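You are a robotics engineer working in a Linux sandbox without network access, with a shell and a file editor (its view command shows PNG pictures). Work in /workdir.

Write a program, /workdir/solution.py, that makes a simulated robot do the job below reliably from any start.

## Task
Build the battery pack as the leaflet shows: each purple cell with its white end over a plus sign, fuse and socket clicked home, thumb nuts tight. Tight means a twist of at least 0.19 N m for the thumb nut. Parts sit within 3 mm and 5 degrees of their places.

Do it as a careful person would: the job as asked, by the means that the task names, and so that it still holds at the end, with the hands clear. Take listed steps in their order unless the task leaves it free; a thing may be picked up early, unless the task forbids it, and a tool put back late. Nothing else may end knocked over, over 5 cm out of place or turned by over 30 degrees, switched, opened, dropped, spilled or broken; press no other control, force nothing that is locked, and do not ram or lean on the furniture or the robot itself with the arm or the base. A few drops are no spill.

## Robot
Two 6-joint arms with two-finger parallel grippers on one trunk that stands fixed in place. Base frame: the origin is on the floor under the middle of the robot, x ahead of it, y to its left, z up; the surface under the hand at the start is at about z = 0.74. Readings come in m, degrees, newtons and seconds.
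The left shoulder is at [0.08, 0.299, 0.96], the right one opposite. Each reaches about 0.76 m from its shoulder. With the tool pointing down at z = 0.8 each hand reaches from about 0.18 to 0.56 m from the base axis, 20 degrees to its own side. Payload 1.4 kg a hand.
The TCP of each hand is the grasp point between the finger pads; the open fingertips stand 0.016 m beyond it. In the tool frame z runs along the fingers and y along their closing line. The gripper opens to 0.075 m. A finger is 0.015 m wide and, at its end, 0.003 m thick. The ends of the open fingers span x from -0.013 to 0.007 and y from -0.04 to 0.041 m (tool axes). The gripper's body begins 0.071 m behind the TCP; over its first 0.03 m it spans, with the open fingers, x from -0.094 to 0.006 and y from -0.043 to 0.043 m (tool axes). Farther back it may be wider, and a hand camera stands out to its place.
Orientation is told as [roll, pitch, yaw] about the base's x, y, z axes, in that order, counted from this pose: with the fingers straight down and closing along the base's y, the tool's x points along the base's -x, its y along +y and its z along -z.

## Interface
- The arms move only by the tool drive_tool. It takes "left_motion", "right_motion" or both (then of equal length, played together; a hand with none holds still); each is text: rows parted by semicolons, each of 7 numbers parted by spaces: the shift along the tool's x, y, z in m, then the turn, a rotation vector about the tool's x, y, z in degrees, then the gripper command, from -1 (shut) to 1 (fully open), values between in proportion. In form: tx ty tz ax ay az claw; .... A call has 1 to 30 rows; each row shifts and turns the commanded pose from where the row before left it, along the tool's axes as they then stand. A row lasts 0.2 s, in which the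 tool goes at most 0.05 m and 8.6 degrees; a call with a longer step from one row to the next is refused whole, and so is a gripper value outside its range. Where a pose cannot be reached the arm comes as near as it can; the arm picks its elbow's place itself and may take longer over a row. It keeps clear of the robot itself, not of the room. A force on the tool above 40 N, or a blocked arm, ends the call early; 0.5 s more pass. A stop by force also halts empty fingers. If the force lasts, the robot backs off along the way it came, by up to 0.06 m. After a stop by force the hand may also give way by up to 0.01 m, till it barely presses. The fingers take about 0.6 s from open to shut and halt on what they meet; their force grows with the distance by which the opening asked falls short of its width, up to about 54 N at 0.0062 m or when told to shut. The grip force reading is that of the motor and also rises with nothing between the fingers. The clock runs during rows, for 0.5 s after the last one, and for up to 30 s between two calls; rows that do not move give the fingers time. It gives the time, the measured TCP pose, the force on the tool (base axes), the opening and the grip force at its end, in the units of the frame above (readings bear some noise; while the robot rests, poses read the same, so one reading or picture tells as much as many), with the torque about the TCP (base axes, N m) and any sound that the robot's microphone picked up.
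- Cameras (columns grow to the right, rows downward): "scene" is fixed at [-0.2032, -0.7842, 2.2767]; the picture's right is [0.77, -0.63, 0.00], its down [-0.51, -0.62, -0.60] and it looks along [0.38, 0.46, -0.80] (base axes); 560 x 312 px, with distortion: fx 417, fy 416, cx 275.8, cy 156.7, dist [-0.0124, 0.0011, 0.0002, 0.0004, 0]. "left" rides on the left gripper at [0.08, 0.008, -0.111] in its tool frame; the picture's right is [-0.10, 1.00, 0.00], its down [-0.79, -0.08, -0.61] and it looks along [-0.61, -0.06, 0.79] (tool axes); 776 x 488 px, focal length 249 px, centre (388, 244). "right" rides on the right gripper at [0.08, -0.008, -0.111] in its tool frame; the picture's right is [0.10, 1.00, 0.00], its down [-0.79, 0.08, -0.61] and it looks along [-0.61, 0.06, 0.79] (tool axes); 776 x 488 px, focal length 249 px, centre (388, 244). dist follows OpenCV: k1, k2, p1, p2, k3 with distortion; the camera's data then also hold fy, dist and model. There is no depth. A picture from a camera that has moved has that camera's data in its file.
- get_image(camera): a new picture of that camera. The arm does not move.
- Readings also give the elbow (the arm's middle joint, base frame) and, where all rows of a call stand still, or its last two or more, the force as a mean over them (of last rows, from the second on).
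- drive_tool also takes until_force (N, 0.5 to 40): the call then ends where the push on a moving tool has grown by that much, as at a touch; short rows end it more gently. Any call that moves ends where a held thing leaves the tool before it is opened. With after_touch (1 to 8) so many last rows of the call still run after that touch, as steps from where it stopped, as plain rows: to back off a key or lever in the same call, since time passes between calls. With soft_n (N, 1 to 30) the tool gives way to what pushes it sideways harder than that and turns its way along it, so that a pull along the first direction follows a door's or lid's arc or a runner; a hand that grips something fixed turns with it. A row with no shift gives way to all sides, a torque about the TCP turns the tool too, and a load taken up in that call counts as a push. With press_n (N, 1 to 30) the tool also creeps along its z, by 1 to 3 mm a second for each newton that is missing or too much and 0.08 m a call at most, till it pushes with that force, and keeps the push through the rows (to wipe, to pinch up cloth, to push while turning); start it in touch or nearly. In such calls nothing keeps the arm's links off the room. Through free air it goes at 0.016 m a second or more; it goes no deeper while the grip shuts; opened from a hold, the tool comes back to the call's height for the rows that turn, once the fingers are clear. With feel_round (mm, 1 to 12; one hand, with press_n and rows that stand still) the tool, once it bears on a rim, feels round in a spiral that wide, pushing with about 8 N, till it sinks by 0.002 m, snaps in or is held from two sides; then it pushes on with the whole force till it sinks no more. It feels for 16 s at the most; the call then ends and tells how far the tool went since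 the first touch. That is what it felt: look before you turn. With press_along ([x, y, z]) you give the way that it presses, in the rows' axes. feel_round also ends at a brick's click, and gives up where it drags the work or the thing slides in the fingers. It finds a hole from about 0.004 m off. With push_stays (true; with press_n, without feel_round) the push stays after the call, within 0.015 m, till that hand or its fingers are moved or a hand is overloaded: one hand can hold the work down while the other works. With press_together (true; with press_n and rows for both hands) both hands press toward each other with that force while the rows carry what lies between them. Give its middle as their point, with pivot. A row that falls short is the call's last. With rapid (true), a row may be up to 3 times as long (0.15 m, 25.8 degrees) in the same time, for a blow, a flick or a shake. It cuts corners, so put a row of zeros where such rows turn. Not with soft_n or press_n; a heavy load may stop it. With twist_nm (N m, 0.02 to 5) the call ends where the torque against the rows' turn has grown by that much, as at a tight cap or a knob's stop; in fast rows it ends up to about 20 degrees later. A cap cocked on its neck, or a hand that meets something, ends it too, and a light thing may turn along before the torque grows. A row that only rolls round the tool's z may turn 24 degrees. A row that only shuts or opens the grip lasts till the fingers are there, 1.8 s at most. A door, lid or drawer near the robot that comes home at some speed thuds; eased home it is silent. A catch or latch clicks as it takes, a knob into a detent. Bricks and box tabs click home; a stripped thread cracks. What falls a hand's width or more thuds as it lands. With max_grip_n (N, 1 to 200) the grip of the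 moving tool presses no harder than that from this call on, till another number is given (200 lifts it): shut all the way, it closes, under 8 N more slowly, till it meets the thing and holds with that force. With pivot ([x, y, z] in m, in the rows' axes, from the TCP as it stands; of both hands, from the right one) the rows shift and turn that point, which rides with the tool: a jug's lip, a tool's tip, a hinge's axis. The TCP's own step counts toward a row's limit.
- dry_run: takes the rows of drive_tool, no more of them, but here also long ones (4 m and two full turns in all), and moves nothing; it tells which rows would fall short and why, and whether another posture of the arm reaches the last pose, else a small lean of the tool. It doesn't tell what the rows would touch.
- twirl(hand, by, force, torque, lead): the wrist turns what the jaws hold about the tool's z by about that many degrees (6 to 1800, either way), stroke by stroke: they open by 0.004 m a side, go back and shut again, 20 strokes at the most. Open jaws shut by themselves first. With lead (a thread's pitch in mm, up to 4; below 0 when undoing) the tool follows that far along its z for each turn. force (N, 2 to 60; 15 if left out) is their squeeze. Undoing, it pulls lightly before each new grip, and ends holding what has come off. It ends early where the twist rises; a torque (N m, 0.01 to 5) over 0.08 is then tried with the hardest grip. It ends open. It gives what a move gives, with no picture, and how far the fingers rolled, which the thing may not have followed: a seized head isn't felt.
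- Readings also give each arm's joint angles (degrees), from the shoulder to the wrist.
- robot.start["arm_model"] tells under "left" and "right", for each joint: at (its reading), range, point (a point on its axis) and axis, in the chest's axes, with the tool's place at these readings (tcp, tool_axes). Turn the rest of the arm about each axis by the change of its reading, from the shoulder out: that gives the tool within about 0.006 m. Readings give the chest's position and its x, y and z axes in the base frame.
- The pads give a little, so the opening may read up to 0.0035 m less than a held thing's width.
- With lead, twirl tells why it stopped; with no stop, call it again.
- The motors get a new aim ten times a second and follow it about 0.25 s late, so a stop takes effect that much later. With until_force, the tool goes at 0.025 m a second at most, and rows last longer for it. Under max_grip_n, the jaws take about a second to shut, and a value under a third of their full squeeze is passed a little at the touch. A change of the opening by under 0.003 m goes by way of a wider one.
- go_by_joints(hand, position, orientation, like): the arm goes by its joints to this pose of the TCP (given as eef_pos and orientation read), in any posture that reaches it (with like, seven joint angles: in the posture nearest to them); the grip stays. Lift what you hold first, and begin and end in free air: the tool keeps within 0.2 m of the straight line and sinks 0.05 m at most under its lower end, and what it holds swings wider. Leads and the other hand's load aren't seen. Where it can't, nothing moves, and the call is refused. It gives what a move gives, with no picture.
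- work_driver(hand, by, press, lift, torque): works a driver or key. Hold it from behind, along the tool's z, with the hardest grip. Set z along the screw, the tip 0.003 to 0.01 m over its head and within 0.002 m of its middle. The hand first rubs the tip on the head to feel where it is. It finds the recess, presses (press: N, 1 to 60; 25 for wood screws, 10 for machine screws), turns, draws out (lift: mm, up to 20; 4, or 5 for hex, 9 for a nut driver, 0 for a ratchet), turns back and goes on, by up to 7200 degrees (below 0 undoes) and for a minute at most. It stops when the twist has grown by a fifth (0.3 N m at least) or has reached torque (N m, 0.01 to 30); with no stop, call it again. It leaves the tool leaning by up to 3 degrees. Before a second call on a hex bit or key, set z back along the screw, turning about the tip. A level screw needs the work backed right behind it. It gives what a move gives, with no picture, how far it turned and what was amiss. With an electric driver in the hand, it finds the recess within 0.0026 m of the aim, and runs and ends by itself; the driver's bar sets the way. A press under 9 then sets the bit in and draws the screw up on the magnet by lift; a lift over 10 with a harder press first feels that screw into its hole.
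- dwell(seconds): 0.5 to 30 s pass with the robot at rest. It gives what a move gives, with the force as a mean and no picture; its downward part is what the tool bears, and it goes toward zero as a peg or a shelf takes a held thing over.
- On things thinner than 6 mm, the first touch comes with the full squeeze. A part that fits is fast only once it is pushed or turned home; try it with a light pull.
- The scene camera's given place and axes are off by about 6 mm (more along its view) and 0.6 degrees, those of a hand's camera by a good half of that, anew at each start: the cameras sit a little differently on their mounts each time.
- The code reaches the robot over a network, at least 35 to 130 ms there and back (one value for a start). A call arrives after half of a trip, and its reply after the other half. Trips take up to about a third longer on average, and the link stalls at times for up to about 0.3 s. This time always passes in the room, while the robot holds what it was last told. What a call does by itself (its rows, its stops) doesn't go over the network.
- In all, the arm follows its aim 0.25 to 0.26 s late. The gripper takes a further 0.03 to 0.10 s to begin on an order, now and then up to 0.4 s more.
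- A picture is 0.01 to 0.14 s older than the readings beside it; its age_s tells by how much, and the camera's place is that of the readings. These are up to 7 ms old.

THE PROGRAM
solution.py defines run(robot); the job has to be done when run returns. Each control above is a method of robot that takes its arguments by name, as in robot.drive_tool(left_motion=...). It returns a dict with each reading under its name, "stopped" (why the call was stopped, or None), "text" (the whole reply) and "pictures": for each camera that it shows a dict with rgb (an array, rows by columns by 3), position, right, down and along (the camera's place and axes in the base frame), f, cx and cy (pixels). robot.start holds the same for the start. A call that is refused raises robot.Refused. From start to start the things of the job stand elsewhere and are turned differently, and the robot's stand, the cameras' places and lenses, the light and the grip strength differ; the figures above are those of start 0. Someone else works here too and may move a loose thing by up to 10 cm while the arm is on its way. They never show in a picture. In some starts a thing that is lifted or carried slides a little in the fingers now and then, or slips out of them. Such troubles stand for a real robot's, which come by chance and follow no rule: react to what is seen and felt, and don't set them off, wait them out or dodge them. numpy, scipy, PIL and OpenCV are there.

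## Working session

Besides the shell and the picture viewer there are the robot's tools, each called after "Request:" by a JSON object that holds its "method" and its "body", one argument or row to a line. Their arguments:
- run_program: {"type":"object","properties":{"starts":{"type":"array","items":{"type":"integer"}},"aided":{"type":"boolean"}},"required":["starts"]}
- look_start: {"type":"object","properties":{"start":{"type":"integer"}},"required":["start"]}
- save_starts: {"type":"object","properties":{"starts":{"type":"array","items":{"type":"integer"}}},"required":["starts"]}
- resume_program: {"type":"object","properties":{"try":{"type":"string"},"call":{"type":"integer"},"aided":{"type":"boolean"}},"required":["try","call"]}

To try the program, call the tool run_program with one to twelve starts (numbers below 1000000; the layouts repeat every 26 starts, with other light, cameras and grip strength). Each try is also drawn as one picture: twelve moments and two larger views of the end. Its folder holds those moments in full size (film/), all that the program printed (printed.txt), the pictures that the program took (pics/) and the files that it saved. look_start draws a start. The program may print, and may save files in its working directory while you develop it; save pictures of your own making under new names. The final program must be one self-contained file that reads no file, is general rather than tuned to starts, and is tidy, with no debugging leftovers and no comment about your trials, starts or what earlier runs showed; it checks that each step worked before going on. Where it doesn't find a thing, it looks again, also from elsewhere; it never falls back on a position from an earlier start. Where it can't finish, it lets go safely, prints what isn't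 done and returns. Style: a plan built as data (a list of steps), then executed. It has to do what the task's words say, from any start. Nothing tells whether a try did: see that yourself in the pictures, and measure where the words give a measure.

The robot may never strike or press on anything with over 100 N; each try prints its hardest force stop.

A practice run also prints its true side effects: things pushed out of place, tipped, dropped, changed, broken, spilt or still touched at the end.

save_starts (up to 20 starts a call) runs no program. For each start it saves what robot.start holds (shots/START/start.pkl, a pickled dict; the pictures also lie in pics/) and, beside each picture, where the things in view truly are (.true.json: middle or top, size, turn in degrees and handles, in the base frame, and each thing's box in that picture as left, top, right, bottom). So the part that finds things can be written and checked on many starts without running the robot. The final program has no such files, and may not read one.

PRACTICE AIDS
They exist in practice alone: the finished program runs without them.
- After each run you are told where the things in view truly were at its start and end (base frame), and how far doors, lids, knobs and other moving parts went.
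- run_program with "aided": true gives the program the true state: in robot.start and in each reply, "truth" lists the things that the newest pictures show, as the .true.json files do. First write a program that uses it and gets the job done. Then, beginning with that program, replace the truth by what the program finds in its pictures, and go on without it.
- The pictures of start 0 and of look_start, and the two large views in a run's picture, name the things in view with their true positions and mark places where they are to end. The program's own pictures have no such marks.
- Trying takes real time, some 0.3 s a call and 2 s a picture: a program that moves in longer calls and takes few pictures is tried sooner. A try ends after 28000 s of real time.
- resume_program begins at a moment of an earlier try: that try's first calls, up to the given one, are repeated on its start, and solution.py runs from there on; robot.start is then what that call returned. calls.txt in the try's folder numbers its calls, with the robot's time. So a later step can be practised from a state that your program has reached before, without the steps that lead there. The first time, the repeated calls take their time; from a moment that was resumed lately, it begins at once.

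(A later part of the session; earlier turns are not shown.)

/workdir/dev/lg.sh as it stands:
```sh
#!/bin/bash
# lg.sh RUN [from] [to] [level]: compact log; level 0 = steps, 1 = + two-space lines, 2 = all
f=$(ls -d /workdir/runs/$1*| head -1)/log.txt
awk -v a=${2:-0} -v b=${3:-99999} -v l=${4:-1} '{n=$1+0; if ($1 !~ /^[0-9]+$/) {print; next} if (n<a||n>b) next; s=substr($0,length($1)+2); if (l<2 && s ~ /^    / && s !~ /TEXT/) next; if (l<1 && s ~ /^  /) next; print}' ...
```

```bash
cd /workdir/dev; cat src/l_job.py; cat src/d_hand.py
```

```text
from k_handle import *  # dev

# ---------------------------------------------------------------- the job

TRIES = 12
LID_ENDS = (118, -118)
Step = collections.namedtuple("Step", "name action subject")


def leaflet_seats(housing, plus_sides):
    """The leaflet's steps, as the seats to fill in their order."""
    seat = functools.partial(Seat, housing)

    def plate_seat(kind, side, leans, pivot, righting):
        """A plate goes in with one end first, is drawn to the end wall, and then to its side wall."""
        way = np.multiply(((-6, -8, 46, -4.5, 0), (-6, -8, 30.5, -4.5, 0), (-6, 7, 30.5, -4.5, 0), (-6, 5, 14, 0, 0),
                           (4.5, 3, 14, 0, 0), (3, 2, 5, 0, 0), (1, 1, 0, 0, 0)), (side, 1, 1, 1, 1)).tolist()
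        return seat(kind.name, kind, (36.4 * side, 40.45, 23.6), 0, 27, 8, grid(0, (0, 2, 4)), leans, pivot, [way],
                    righting=righting)

    def cell_seat(i):
        """A cell goes in with either end first, is drawn to the plate there, and then laid level."""
        way = ((-5.5, 0, 44, 0, 12), (-5.5, 0, 31, 0, 12), (5, 0, 31, 0, 12), (5, 0, 25, 0, 2), (3, 0, 17, 0, 0), (0.5, 0, 0, 0, 0))
        drops = np.vstack([grid(0, (2, 4, 6, 8, 10)), grid((-2, 2), (5, 8)), grid((-4, 4), 8.5)])
        return seat("cell %d" % (i + 1), CELL, (0, CELL_YS[i], 16.8), 90 - 90 * plus_sides[i], 32, 23, drops,
                    ways=[np.multiply(way, (side, 1, 1, 1, side)).tolist() for side in (1, -1)])

    return [
        plate_seat(BLUE_PLATE, 1, (0, 3, 6, 9, 12), (-2.6, 0, -16), 50),
        plate_seat(RED_PLATE, -1, (0, 2.5, 5), (-2.6, 0, 6), 0),
        *map(cell_seat, (0, 7, 1, 6, 2, 5, 3, 4)),
        seat("bar", BAR, (0, 42.2, 33.4), 0, 15, 6.5, grid(0, (0, 2)), (0, 3, 6, 9), (0, 0, -6.9)),
        seat("fuse", FUSE, (-22.2, -74, 25), 0, 11, 6, grid(0, (0, 2, 4, 6)), (0, 3, 6), (0, 0, -10), push=25, snaps=True),
        seat("socket", SOCKET, (-30.8, -103.4, 23.5), 0, 22, 8, grid(0, (0, 3, 6)), (0, 3), push=25, snaps=True),
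        seat("board", BOARD, (18, -94.45, 29.5), 0, 10, 4.5, grid(0, (0, 2)), push=4),
        seat("lid", LID, (0, 0, 49), 0, 17, 6.5, grid(0, (0, 2)), (0, 3, 6, 9), (-27, 0, -6.5), jam=12, wiggles=(4.5, 6.5, 8)),
        *(seat("thumb nut %d" % (i + 1), NUT, (*stud, 59.3), 0, 8, 5.5, push=6, thread=6.1)
          for i, stud in enumerate(STUDS[[0, 3, 1, 2]]))]


class Assembler(Handler):
    """Carries out the steps of the plan, checks each, and mends what went wrong."""

    def __init__(self, robot):
        super().__init__(robot)
        self.current, self.heard = None, 0

    @property
    def clicks(self):
        """The clicks since a part was last taken."""
        return sum(arm.clicks for arm in self.arms) - self.heard

    def loose(self):
        return [thing for thing in self.scene.things if thing.kind.holds and thing not in self.placed]

    def in_the_way(self, thing, reach):
        """The loose things within reach of a thing, the nearest first."""
        gaps = [(thing.distance(apply(other.pose, other.kind.skin[:, :3])).min(), other)
                for other in self.loose() if other is not thing]
        return [other for gap, other in sorted(gaps, key=lambda pair: pair[0]) if gap < reach]

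    def next_move(self, seat):
        """The next move toward filling a seat; it may be one that clears something away. None: look first."""
        things = sorted((thing for thing in self.loose() if thing.kind is seat.kind), key=lambda thing: (
            thing is not self.current, lies_level(thing), np.linalg.norm(thing.place - seat.place)))
        if not things or not things[0].sure:
            self.make_sure(things[0] if things else Thing(seat.kind, seat.pose))
            return None
        things = things[:4 if things[0] is not self.current and lies_level(things[0]) else 1]
        blockers = [other for other in self.in_the_way(things[0], 12) if lies_on(self.scene, other, things[0])]
        if not blockers:
            try:
                return plan_move(self.scene, self.arms, things, seat)
            except Crowded:
                blockers = self.in_the_way(things[0], 45)
        things[0].sure = False
        for blocker in blockers:
            with contextlib.suppress(Trouble):
                return plan_move(self.scene, self.arms, [blocker])
        self.current = things[0]
        if things[0].failures % 2:
            self.draw_in(things[0])
        raise Trouble("the %s can't be reached" % seat.kind.name)

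    def fetch(self, seat):
        """Gets a part for the seat into a hand, in a grasp with which it can be put in; unless it lies there already."""
        for _ in range(12):
            thing = self.current
            if thing and thing.kind is seat.kind and thing.sure and thing.failures % 2 and seat.holds(thing.pose):
                return thing
            move = self.next_move(seat)
            if move and not move.thing.sure:
                self.make_sure(move.thing)
            elif move:
                self.current, self.heard = move.thing, self.heard + self.clicks
                self.take(move)
                if move.spare is None:
                    return move.thing
                self.put_away(move.spare)
        raise Trouble("no grasp takes the %s to its place" % seat.kind.name)

    def is_seated(self, seat, thing):
        """Looks whether a part sits in its seat: from where the hand is and, in doubt, from several sides."""
        def seen_in_seat(views):
            thing.pose = seat.home(left)
            fit = locate(self.scene, thing, views, 1.2, 2, seat.kind in (CELL, SOCKET), 4, 4)
            [show("seat %.2f" % fit.score, view, seat.place, 25 + 0.45 * seat.kind.size.max(), [(e, o)]) for view, e, o in zip(views, fit.edges, fit.own)]  # dev
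            log("  seat", fit.score, fit.share, "miss", *seat.miss(fit.pose), difference(fit.pose, seat.home(fit.pose)) * [1, 1, 1, 57, 57, 57])  # dev
            thing.pose, thing.score = fit.pose, fit.score
            return fit.score * seat.holds(fit.pose)

        left = thing.pose
        if seen_in_seat([self.sight_housing(self.working)]) > FAIR_SCORE + 0.05:
            return True
        views = self.close_views(thing)
        score, seated = seen_in_seat(views), thing.pose
        if score > FAIR_SCORE + 0.05:
            return True
        thing.pose = left
        thing.sure = self.look_closely(thing, views) > FAIR_SCORE
        log("  seat", thing.score, "miss", *seat.miss(thing.pose), difference(thing.pose, seat.home(thing.pose)) * [1, 1, 1, 57, 57, 57])  # dev
        if score > max(thing.score - 0.08, 0.3):
            thing.pose, thing.score = seated, max(score, FAINT_SCORE + 0.01)
        return seat.holds(thing.pose) and thing.score > FAINT_SCORE

    def bed_in(self, seat, thing):
        """Checks a part that has been left in its seat; presses it if it stands proud or has not clicked home."""
        if seat.kind is LID:
            return self.bed_lid(seat, thing)
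        for force in (25, 38, None) if seat.snaps else (10, 20, None):
            seated = self.is_seated(seat, thing)
            if self.clicks and (seated or thing.score < FAIR_SCORE) if seat.snaps else seated:
                return
            sideways, height = seat.miss(thing.pose)
            if not force or thing.score < FAINT_SCORE or sideways > 7 or height > seat.entry / 2 + 2:
                raise Trouble("the %s does not sit in its place" % seat.name)
            self.press(thing, force)

    def bed_lid(self, seat, lid):
        """The lid wedges on its studs easily, and pictures show that badly. So both ends are pressed, and felt to be down."""
        lid.pose = seat.home(lid.pose)
        for _ in range(2):
            if all([self.press_end(lid, (0, y, 0)) for y in LID_ENDS]):
                return
        raise Trouble("the lid does not sit in its place")

    def tighten(self, seat, nut):
        """Screws a nut down till it is tight, and checks that it has come down on the lid."""
        nut.pose, down = seat.pose, copy.copy(seat)
        down.pose = shift(z=-seat.thread) @ seat.pose
        for _ in range(3):
            torque = self.screw_down(nut, nut.place[2] - down.pose[2, 3])
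            if self.is_seated(down, nut) and torque > TIGHT_NM:
                return
            if down.miss(nut.pose)[0] > 5.5 or nut.score < FAINT_SCORE:
                raise Trouble("the %s has come off its stud" % seat.name)
        raise Stuck("the %s does not get tight" % seat.name)

    def recover(self):
        """After a trouble: puts away what the hand still holds, or notes where it fell."""
        if self.current:
            self.current.failures += 1
        if self.load and self.load.arm.gap > 0.8:
            try:
                self.back_off(self.load.arm)
                self.put_away()
            except (Trouble, ValueError):
                log("PUT AWAY", __import__("traceback").format_exc())  # dev
                self.touch_down()
        if self.load:
            thing = self.load.thing
            self.let_go(min(self.load.arm.gap + 9, FULL_GAP))
            thing.pose, thing.score, thing.sure = pose(thing.place * [1, 1, 0]) @ thing.kind.rests[0], 0.0, False

    def persist(self, name, action, tries):
        """Tries an action till it works. Tells whether it did."""
        self.current = None
        for _ in range(tries):
            try:
                action()
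                return True
            except (Trouble, ValueError) as trouble:
                print("%s: %s" % (name, trouble))
                log("TROUBLE", trouble if isinstance(trouble, Trouble) else __import__("traceback").format_exc())  # dev
                self.recover()
        return False

    def shut_in(self, seats):
        """The parts behind the housing that would be hard to reach once their turn has come."""
        def cost(thing, others):
            scene = copy.copy(self.scene)
            scene.things = scene.things + others
            return best_grasp(Source(scene, self.arms, thing))[0]

        for thing in self.loose():
            if thing.place[0] > self.housing.place[0] and self.housing.distance([thing.place])[0] < 130:
                earlier = itertools.takewhile(lambda seat: seat.kind is not thing.kind, seats)
                log("  behind", thing.kind.name, thing.place, cost(thing, []), cost(thing, [Thing(s.kind, s.pose) for s in itertools.takewhile(lambda seat: seat.kind is not thing.kind, seats)]))  # dev
                if cost(thing, [Thing(seat.kind, seat.pose) for seat in earlier]) > cost(thing, []) + REGRASP_COST:
                    yield thing

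    def bring_near(self, thing):
        """A step: moves a part to an easier place. If that fails, the part's own step is left to cope."""
        def action():
            self.current = thing
            if not thing.sure:
                self.make_sure(thing)
            move = plan_move(self.scene, self.arms, [thing])
            self.take(move)
            self.put_away(move.spare)

        self.persist("far " + thing.kind.name, action, 3)

    def fill(self, seat):
        """A step: puts a part in its seat."""
        def action():
            thing = self.fetch(seat)
            if self.load:
                self.insert(seat)
            self.bed_in(seat, thing)
            if seat.thread:
                self.tighten(seat, thing)
            else:
                thing.pose = seat.home(thing.pose)
            self.placed.append(thing)

        if not self.persist(seat.name, action, TRIES):
            raise Stuck("the %s could not be put in" % seat.name)


def build_plan(assembler, plus_sides):
    seats = leaflet_seats(assembler.housing.pose, plus_sides)
    return ([Step("far " + thing.kind.name, assembler.bring_near, thing) for thing in assembler.shut_in(seats)]
            + [Step(seat.name, assembler.fill, seat) for seat in seats])


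def run(robot):
    assembler, plan = Assembler(robot), None
    try:
        plan = build_plan(assembler, assembler.survey())
        while plan:
            plan[0].action(plan[0].subject)
            plan.pop(0)
        print("The battery pack is built.")
    except (Trouble, Stuck, ValueError) as reason:
        print("Stopped, as %s. Not done: %s." % (reason, ", ".join(step.name for step in plan) if plan else "all steps"))
    with contextlib.suppress(Trouble, ValueError):
        assembler.recover()
        assembler.park()
from b_arm import *  # dev
from c_vision import *  # dev

# ---------------------------------------------------------------- the hand

# Friction leaves each joint so many degrees behind its aim.
DEAD_BANDS = np.array([0.05, 0.3, 0.1, 0.5, 0.45, 0.5])
MOST_LAG = 1.6
FULL_GAP = 75.0
TIP = 16.0
# Sections of a finger: tool z, front x, outer and inner face counted from half the gap.
FINGER_SECTIONS = ((TIP, -5.4, 2.74, 0.13), (2, -18, 5.24, 0.13), (-11, -29.8, 7.63, 0.96),
                   (-40, -56.4, 19.84, 2.88), (-54, -72, 28, 3.0))
FINGER_BACK = 5.65
FINGER_CORNERS = 16
HAND_HULL = np.vstack([grid((-95, 8), (-43, 43), (-58, -80, -100)), grid((-78, 7), (-48, 48), -60),
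                       grid(95, (-20, 20), (-104, -132))])


class Trouble(Exception):
    """A step went wrong."""


class Blocked(Trouble):
    """An arm has no free way."""


class Stuck(Exception):
    """Trying again won't help."""


def hand_shape(gap):
    solids = [box((-94, 3), (-42, 42), (-66, -85), "hand", 0),
              box((-80, -7), (-39, 39), (-85, -104), "hand", 0),
              rod(2, (-43, 0), 31, (-100, -210), "hand", 0)]
    for side in (1, -1):
        for k in range(4):
            corners = [(x, side * (gap / 2 + y), z) for z, front, outer, inner in FINGER_SECTIONS[k:k + 2]
                       for x, y in ((front, inner), (FINGER_BACK, inner), (FINGER_BACK, outer), (front, inner + 1.5))]
            edges = [(0, 4), (2, 6)] * (k < 3) + [(0, 1), (1, 2), (2, 3), (3, 0)] * (k == 0)
            solids.append(hull(corners, "hand", edges, 1.5))
        solids.append(box((-80, 7), (0, side * (gap / 2 + 29)), (-54, -72), "hand", 0))
    return Shape(solids)


@functools.lru_cache(maxsize=64)
def hand_points(gap):
    """Points on the hand and its camera, the fingers' corners last; a fourth column has the room that each needs."""
    points = [grid(np.linspace(-95, 8, 6), np.linspace(-43, 43, 5), (-58, -100)),
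              grid((-78, -35, 7), (-gap / 2 - 29, gap / 2 + 29), (-54, -72)),
              grid((70, 95), (-20, 0, 20), (-104, -132)), grid((20, 45), (-15, 15), -116),
              grid((-75, -43, -11), (-31, 0, 31), (-140, -190))]
    corners = []
    for side in (1, -1):
        rings = [[(x, side * (gap / 2 + y), z) for x, y in (
            (front, inner), (FINGER_BACK, inner), (FINGER_BACK, outer), (front / 2, 0.8 * outer), (front, inner + 1.5))]
            for z, front, outer, inner in FINGER_SECTIONS]
        corners += [np.array(ring)[[2, 4]] for ring in rings[:4]]
        points += [rings[0], along(*rings[0][:2], 2.5)[0], along(rings[0][2], rings[0][4], 2.5)[0]]
        for step, lower, upper in zip((2.5, 4, 8, 12), rings, rings[1:]):
            points += [along(a, b, step)[0] for a, b in zip(lower, upper)]
    points = np.vstack(points + corners)
    return np.c_[points, 0.04 * np.hypot(points[:, 0], points[:, 2] - TIP)]


def reported_camera(picture):
    axes = Rotation.from_matrix(np.array([picture[k] for k in ("right", "down", "along")]).T).as_matrix()
    return pose(np.array(picture["position"]) * 1000 - BENCH_Z * Z, axes)


class Arm:
    """One arm. Its poses are true poses: the readings, corrected by the calibration.

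    goal: where the joints are meant to be. aim: what the motors are told for that. drag: on which side of its
    dead band each joint is, from -1 to 1. lag: what else keeps them off their aim. error: the move that takes
    the scene to where this arm, as it stands, sees it."""

    def __init__(self, robot, side):
        self.robot, self.side = robot, side
        self.sign = 1 if side == "left" else -1
        self.model = Kinematics(robot.start, side)
        self.offsets, self.give, self.base = np.zeros(6), USUAL_GIVE, np.eye(4)
        self.clicks = 0
        self.read(robot.start)
        self.told_mount = inv(self.model.forward(self.joints)) @ reported_camera(robot.start["pictures"][side])
        self.mount, self.balance, self.sharpness = self.told_mount, np.ones(3, np.float32), 1.0
        self.goal, self.aim, self.drag, self.lag = self.joints, self.joints, np.zeros(6), np.zeros(6)
        self.error = np.eye(4)
        self.opening, self.astray = FULL_GAP, False

    def read(self, reply):
        name = self.side + "_"
        axes = Rotation.from_euler("xyz", reply[name + "orientation"], degrees=True).as_matrix()
        told = pose(np.array(reply[name + "eef_pos"]) * 1000 - BENCH_Z * Z, axes) @ POINTING_DOWN
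        self.joints = self.model.inverse(told)
        self.gap = reply[name + "finger_gap"] * 1000
        self.force = np.array(reply[name + "wrist_force"])
        self.moment = np.array(reply[name + "moment"])
        self.stopped = reply["stopped"] or ("out of reach" if "out of reach" in reply["text"] else None)
        self.clicks += "snap" in reply["text"] or "click" in reply["text"]
        extra = [l for l in reply["text"].split("\n") if not l.startswith(("stops so far", "left_", "right_", "chest", "clock", "left joints allow", "right joints allow"))]  # dev
        if self.stopped or extra: log("    TEXT", self.stopped, "|", extra)  # dev

    def tool_at(self, joints):
        return self.base @ self.model.forward(joints + self.offsets + self.give * self.model.weight_torques(joints))

    def joints_for(self, tools):
        joints = self.model.inverse(inv(self.base) @ tools) - self.offsets
        return joints - self.give * self.model.weight_torques(joints)

    @property
    def tool(self):
        return self.tool_at(self.joints)

    @property
    def meant(self):
        return self.tool_at(self.goal)

    def send(self, aims, **options):
        """Plays one row for each joint aim. Tells whether they all ran."""
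        tools = self.model.forward(np.vstack([self.aim, aims]))
        claw = np.clip(2 * self.opening / FULL_GAP - 1, -1, 1)
        rows = [" ".join(f"{v:.6f}" for v in (*step[:3, 3] / 1000, *np.degrees(rotvec(step)), claw))
                for step in inv(tools[:-1]) @ tools[1:]]
        for first in range(0, len(rows), 30):
            motion = {self.side + "_motion": "; ".join(rows[first:first + 30])}
            try:
                self.read(self.robot.drive_tool(**motion, **options))
            except self.robot.Refused as refusal:
                self.stopped, self.lag = str(refusal), np.zeros(6)
                log("REFUSED", refusal)  # dev
            if self.stopped or "press_n" in options:
                self.goal, self.aim, self.drag, self.astray = self.joints, self.joints, np.zeros(6), True
                return False
        self.aim = aims[-1]
        return True

    def play(self, goals, **options):
        """Takes the joints through one goal a row, aiming beyond each by their dead bands."""
        aims, side = [], self.drag
        for goal in goals:
            side = np.clip(side + (goal - self.goal) / 0.08, -1, 1)
            self.goal, self.drag = goal, self.drag + np.clip(side - self.drag, -0.7, 0.7)
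            aims.append(goal + self.lag + DEAD_BANDS * self.drag)
        return self.send(aims, **options)

    def get_bearings(self):
        """Rows are steps from the last aim. After a stop, this sets that aim anew; the hand must be in free air."""
        tool = self.model.forward(self.joints)
        angles = Rotation.from_matrix((tool @ POINTING_DOWN)[:3, :3]).as_euler("xyz", degrees=True)
        aim = self.joints
        with contextlib.suppress(self.robot.Refused):
            self.read(self.robot.go_by_joints(hand=self.side, orientation=angles.tolist(),
                                              position=((tool[:3, 3] + BENCH_Z * Z) / 1000).tolist()))
            self.goal, self.aim, self.drag, self.astray = aim, aim, np.zeros(6), False

    def follow(self, waypoints, pace=30.0, **options):
        """Goes through joint waypoints, at some `pace` mm a row at most, starting and ending smoothly."""
        corners = np.vstack([self.goal, waypoints])
        fine = np.vstack([np.linspace(a, b, 8, endpoint=False) for a, b in zip(corners, corners[1:])] + [corners[-1]])
        tools = self.model.forward(fine)
        steps = inv(tools[:-1]) @ tools[1:]
        turns = np.degrees(Rotation.from_matrix(steps[:, :3, :3]).magnitude())
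        rows = np.maximum(np.linalg.norm(steps[:, :3, 3], axis=1) / pace, turns / min(7.5, pace / 3))
        rows = np.r_[0, np.cumsum(rows + 1e-9)]
        count = int(np.ceil(rows[-1])) + 4
        speeds = np.minimum(1, (np.minimum(np.arange(count), np.arange(count)[::-1]) + 0.5) / 3.5)
        marks = np.cumsum(speeds) / speeds.sum() * rows[-1]
        return self.play(np.array([np.interp(marks, rows, column) for column in fine.T]).T, **options)

    def glide(self, target, pace=8.0, **options):
        """Goes straight to a tool pose."""
        start = self.meant
        tools = [nudged(start, share * difference(target, start)) for share in np.linspace(0.1, 1, 10)]
        return self.follow(self.model.clip(self.joints_for(np.array(tools))), pace, **options)

    def learn_lag(self, trust):
        """After a free move: notes how far the joints stay from their goal."""
        if np.abs(self.goal - self.joints).max() < 1.5 * MOST_LAG:
            self.lag = np.clip(self.lag + trust * (self.goal - self.joints), -MOST_LAG, MOST_LAG)

    def bear_down(self, force, slides=np.zeros((3, 3)), **options):
        """Presses straight down, and slides along a way meanwhile if told to; the rows' axes are those of the readings."""
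        here, below = self.model.forward(self.joints_for(np.array([self.tool, shift(z=-5) @ self.tool])))
        joints = self.joints_for(np.array([shift(*slide) @ self.tool for slide in slides]))
        self.send(self.aim + joints - joints[0], press_n=force,
                  press_along=unit((inv(here) @ below)[:3, 3]).tolist(), **options)

    def grip(self, opening, **options):
        self.opening = opening
        return self.send([self.aim], **options)

    def look(self):
        picture = self.robot.get_image(camera=self.side)["pictures"][self.side]
        view = View(picture, None)
        view.arm, view.gap = self, self.gap
        view.joints = self.model.inverse(reported_camera(picture) @ inv(self.told_mount))
        self.situate(view)
        return view

    def situate(self, view):
        view.camera = self.tool_at(view.joints) @ self.mount
        view.balance = self.balance
        view.riders = [(hand_shape(view.gap), inv(self.mount))]
```

```bash
cd /workdir/dev; sed -n 245,300p src/k_handle.py; W=200 ./lg.sh 036_start21 240 345 2 | head -220
```

```text
        thing.tried.append(tool)
        tips = grid((-5, 5), (-move.opening / 2, move.opening / 2), TIP)
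        self.hover(arm, shift(*HOVER * away(tool)) @ tool, move.opening)
        view, thing.sure = arm.look(), False
        fit = locate(self.scene, thing, [view], 4, 4, False, 1.0, 0.4)
        change = difference(fit.pose, thing.pose)
        log("    hover", fit.score, fit.share, fit.count, change * [1, 1, 1, 57, 57, 57])  # dev
        show("hover %.2f" % fit.score, view, tool[:3, 3] + 12 * tool[:3, 2], 15 + 0.4 * kind.size.max(), [(fit.edges[0], fit.own[0])])  # dev
        faint = fit.score < FAINT_SCORE and fit.share < 0.55 * arm.sharpness * 0.7 ** min(thing.failures, 2)
        if faint or np.linalg.norm(change[:3]) > 10:
            thing.score = fit.score
            raise Trouble("the %s is not where it was" % kind.name)
        tool = same_way_round(kind, fit.pose, thing.pose) @ move.turned @ move.grasp
        self.settle(arm, shift(*14 * away(tool)) @ tool, tips, 0.25 * (move.opening - move.width) / 2, away(tool))
        arm.glide(tool, until_force=GUARD_N)
        log("    down", difference(arm.tool, tool) * [1, 1, 1, 57, 57, 57], arm.force)  # dev
        if arm.tool[2, 3] - tool[2, 3] > 4:
            self.back_off(arm)
            raise Trouble("the fingers don't get round the %s" % kind.name)
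        miss = (inv(tool) @ arm.tool)[:3, 3]
        if move.askew and kind in PLATES:
            arm.grip(0, max_grip_n=PINCH_N)
            log("    pinch", arm.gap)  # dev
            arm.glide(shift(z=14) @ tool, 5, until_force=GUARD_N)
            log("    pinch", arm.gap, arm.force)  # dev
        arm.grip(0, max_grip_n=200)
        log("    gap", arm.gap, "of", move.width)  # dev
        if not move.askew and arm.gap > move.width + 0.8:
            arm.grip(move.opening)
            arm.glide(shift(z=2.5) @ arm.meant)
            miss = (inv(tool) @ arm.tool)[:3, 3] / 2
            arm.grip(0)
            log("    again gap", arm.gap, "of", move.width, miss)  # dev
        self.load = Load(arm, thing, shift(*move.grasp[:3, [0, 2]] @ miss[[0, 2]]) @ move.grasp, move.width)
        if not (move.askew or self.load.held):
            self.let_go(move.opening)
            raise Trouble("the fingers did not get hold of the %s" % kind.name)
        self.back_off(arm)
        self.load.check()

    # ------------------------------------------------------------ leaving

    def choose_release(self, station, costs=0.0):
        """The best of a station's poses to let the load go in, counting further costs; and how far to open there."""
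        station.costs[0, :, 0] += costs
        station.check_best(0, 0)
        if station.least[0, 0] == np.inf:
            raise Trouble("the %s can't be set down as it is held" % self.load.thing.kind.name)
        p = station.costs[0, :, 0].argmin()
        return station.poses[p], station.checked[p, 0]

    def let_go(self, opening, aside=None):
        """Opens the fingers, moves them aside if told to, and lifts them."""
        load, self.load = self.load, None
        load.thing.pose = inv(load.arm.error) @ load.pose
        load.arm.grip(opening)
241 hover 0.73 0.68 235 [-1 0.1 -1 -0.2 0.1 -0.1]
243 settle 0.22 0.32
244 down [0.4 -0.3 -0.1 0 -0.2 -0.1] [-1.1 1 0.9]
245 gap 4.20 of 5.20
246 ways [0.0, 0.0] 0
249 housing 0.69 583 1 err [-0.7 0 -0.6 -0.3 0 -0.1]
249 held [0.63, 0.59, 0.63] 0 154 [0 0 0.1 -0.6 -0.1 -0.1] [0.1 0 0 -0.6 -0.1 -0.1] gap 4.30
249 line-up 0.53 0.94 release [0 0 2 0 0 0] 13.20
250 down 8.04 [-0.1 -0.2 -1.5 0.2 -0.1 0.1] [-2.2 1.9 0.3]
251 down 0.00 [-0.1 0 -0.2 0.2 -0.1 0 ] [-0.4 -0.3 0.8]
252 down 0.00 [0.1 -4.4 -1 -1.3 0 0.1] [2.8 -4.1 -0.7]
253 down 8.16 [-0.1 -3.2 -0.9 -1 -0.2 -0.3] [-1.9 2 0.1]
254 down 0.00 [0.3 -3 -0.8 -0.8 -0.1 0 ] [-1.4 0.8 0.5]
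255 down 0.00 [3.3 -3.3 -1.1 -0.9 -0.9 -0.2] [3.9 -3.7 -1.2]
256 down 0.00 [2 -1.9 -0.6 -0.5 -0.8 0 ] [-1.9 2.7 0.5]
257 down 0.00 [1.7 -0.8 0.3 -0.2 -0.5 0.1] [-3.2 2.7 1.5]
258 housing 0.69 416 1 err [0.7 1.6 -0.5 -0.3 -0.3 0 ]
258 held [0.65, 0.63, 0.65] 0 151 [-0.2 -0.1 0.2 -0.1 -0.1 0.1] [0 -0.1 -0.1 -0.1 -0.1 0.1] gap 4.30
258 inserted 2.89 2.00 [-0.6 -1.7 0.4 -0.3 -0.4 -0.1]
261 housing 0.68 509 1 err [0.1 0.5 0.8 -0.5 -0.5 -0.1]
261 seat 0.55 0.62 miss 2.03 0.93 [-0.6 -0.3 0.7 0.1 4 -0.2]
263 housing 0.70 700 1 err [1.2 0.9 0.8 -0.5 -0.2 0.2]
265 housing 0.78 700 1 err [1.2 2.3 0.3 0 -0.1 0.3]
267 housing 0.76 681 1 err [0.3 0 1.4 -0.2 -0.1 -0.4]
267 seat 0.75 0.75 miss 0.22 0.33 [-0.1 -0.2 0.3 0 0 0 ]
267 truth (([382., -43., 26]), 90.0, 0) seat [384.9 -50.8 25.6]
267 ===== lid t 531 cpu 106
267 plan first 0.03 last 0.01 direct 0.04
267 move lid [254 -57 19] right w 16.50 open 30.50 skew 0.00 cost 0.00 joints [54 31 102 50 -1 -49] direct
271 hover 0.76 0.75 146 [1.7 -0.7 0.4 0 0 0.4]
273 settle 0.79 0.41
274 down [-0.4 0.3 -0.8 -0.1 0.4 0 ] [0.5 0.5 1.2]
275 gap 15.40 of 16.50
276 ways [0.0] 0
279 housing 0.27 900 1 err [0 0 0 0 0 -0]
279 held [0.73, 0.79, 0.77] 1 94 [-0.2 -0.1 -5.2 -0.9 0.1 -1.4] [-2.5 0.3 -1 -0.6 0.1 -1.4] gap 15.90
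279 line-up 61.65 21.02 release [0 0 0 0 0 0] 24.50
282 housing 0.23 880 1 err [0 0 0 0 0 0]
282 held [0.83, 0.83, 0.84] 1 99 [3 -0.1 -4.4 -0.1 -0.2 -0.9] [0.5 0.2 0.1 0.1 -0.2 -0.9] gap 16.20
282 line-up 60.62 23.36 release [0 0 0 0 0 0] 24.50
285 housing 0.26 888 1 err [0 0 0 0 0 -0]
285 held [0.82, 0.82, 0.82] 0 104 [3.7 -0.3 -3.4 0 -0.6 -0.5] [1.3 0 0.5 0.1 -0.1 -0.4] gap 16.60
285 line-up 60.80 22.15 release [0 0 0 0 0 0] 24.50
288 housing 0.27 852 1 err [0 0 0 0 0 -0]
288 held [0.83, 0.83, 0.83] 0 104 [2.4 -0.3 -4 0.1 -0.5 -0.3] [0 0 0 0.2 0 -0.3] gap 16.80
288 line-up 60.91 21.10 release [0 0 0 0 0 0] 24.50
290 settle 62.09 22.07
292 settle 61.55 22.22
293 down 14.67 [-39.3 8.1 6.7 2.9 10.2 5.2] [-11.8 8.9 17.5]
296 wiggle -2.15 [-15.2 3.7 6.7]
297 down 8.68 [-41.6 8.6 5.9 3.1 10.9 5.6] [-12.9 9.4 14.7]
300 wiggle 0.11 [-14.9 5.5 9.9]
301 down 0.00 [-42.5 8.4 12.1 3.6 10.9 5.1] [-12.8 8.8 26 ]
304 wiggle 1.21 [-15.8 4.5 11.5]
305 down 0.00 [-41.7 8.1 11.7 3.3 11 5 ] [-14.5 7.9 24.3]
306 housing 0.23 811 1 err [0 0 0 0 0 0]
306 held [0.77, 0.77, 0.8] 0 64 [1 0.4 -4.4 0.1 -0.3 -2.3] [-1.4 0.8 -0.5 0.1 0.1 -2.2] gap 17.90
306 inserted 32.76 0.00 [-47.4 10.3 13.8 3.4 10.8 7.2]
307 ways [0.0] 1
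310 housing 0.25 847 1 err [0 0 0 0 0 0]
310 held [0.81, 0.81, 0.81] 0 58 [2.8 -0.2 -3.9 -0.3 0.2 -0.2] [0.1 0.1 0.1 -0.1 0.2 0 ] gap 17.30
310 line-up 60.64 25.09 release [0 0 0 0 0 0] 24.50
313 housing 0.24 841 1 err [0 0 0 0 0 -0]
313 held [0.79, 0.8, 0.8] 1 58 [2.7 -0.2 -3.9 -0.3 0.1 -0.3] [0 0 0 0 0 -0.1] gap 17.30
313 line-up 60.79 24.73 release [0 0 0 0 0 0] 24.50
316 housing 0.23 838 1 err [0 0 0 0 0 0]
316 held [0.79, 0.79, 0.79] 0 60 [2.7 -0.3 -3.9 -0.3 0 -0.2] [0 0 0 0 0 -0.1] gap 17.30
316 line-up 61.06 24.12 release [0 0 0 0 0 0] 24.50
319 housing 0.23 821 1 err [0 0 0 0 0 0]
319 held [0.81, 0.81, 0.81] 1 58 [2.6 -0.3 -3.9 -0.3 0 -0.2] [0.1 0 0 0 0 0 ] gap 17.30
319 line-up 59.60 25.16 release [0 0 0 0 0 0] 24.50
321 settle 62.30 24.66
323 settle 62.14 23.71
324 down 14.67 [-40.9 9.2 5.8 3.6 10.7 5.3] [-12.8 8.4 12.8]
327 wiggle -2.63 [-12.2 5.1 5.7]
328 down 8.24 [-43 9.6 7 3.8 11.3 5.5] [-11.6 7.1 16.4]
331 wiggle 0.06 [-15.4 5.2 9.6]
332 down 5.62 [-42.7 9.1 8.5 3.5 11.3 5.5] [-12.2 8 19.2]
335 wiggle 0.32 [-15.5 4.8 11.9]
336 down 0.00 [-42.8 8.8 12.3 3.2 11.3 5.3] [-12.2 9.7 25.6]
336 TROUBLE the lid is not in the fingers
340 held [0.65, 0.68, 0.74] 1 89 [-1.1 -1.5 -2.5 -0.4 0.6 4.3] [-2.4 -1.3 -0.3 -0.2 0.4 4.3] gap 15.80
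343 held [0.72, 0.65, 0.73] 0 87 [2.2 -0.2 -3.9 -0.6 0.5 0.5] [-0.2 0 -0.4 -0.3 0.2 0.5] gap 15.70
 File "/workdir/dev/src/l_job.py", line 180, in persist
 action()
 ~~~~~~^^
 File "/workdir/dev/src/l_job.py", line 219, in action
 self.insert(seat)
 ~~~~~~~~~~~^^^^^^
 File "/workdir/dev/src/k_handle.py", line 454, in insert
 raise Trouble("the %s does not go in" % seat.name)
d_hand.Trouble: the lid does not go in

During handling of the above exception, another exception occurred:

Traceback (most recent call last):
 File "/workdir/dev/src/l_job.py", line 166, in recover
 self.put_away()
 ~~~~~~~~~~~~~^^
 File "/workdir/dev/src/k_handle.py", line 326, in put_away
 self.hover(arm, shift(z=HOVER) @ at @ load.grasp)
 ~~~~~~~~~~^^^^^^^^^^^^^^^^^^^^^^^^^^^^^^^^^^^^^^^
 File "/workdir/dev/src/k_handle.py", line 216, in hover
 self.go(arm, above, 0, self.load.points, [self.load.thing])
 ~~~~~~~^^^^^^^^^^^^^^^^^^^^^^^^^^^^^^^^^^^^^^^^^^^^^^^^^^^^
 File "/workdir/dev/src/i_survey.py", line 46, in go
 if not arm.follow(self.scene.way(arm, joints, points, skip), 36):
 ~~~~~~~~~~~~~~^^^^^^^^^^^^^^^^^^^^^^^^^^^
 File "/workdir/dev/src/g_scene.py", line 179, in way
 raise Blocked("there is no free way for the %s arm" % arm.side)
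d_hand.Blocked: there is no free way for the right arm
```

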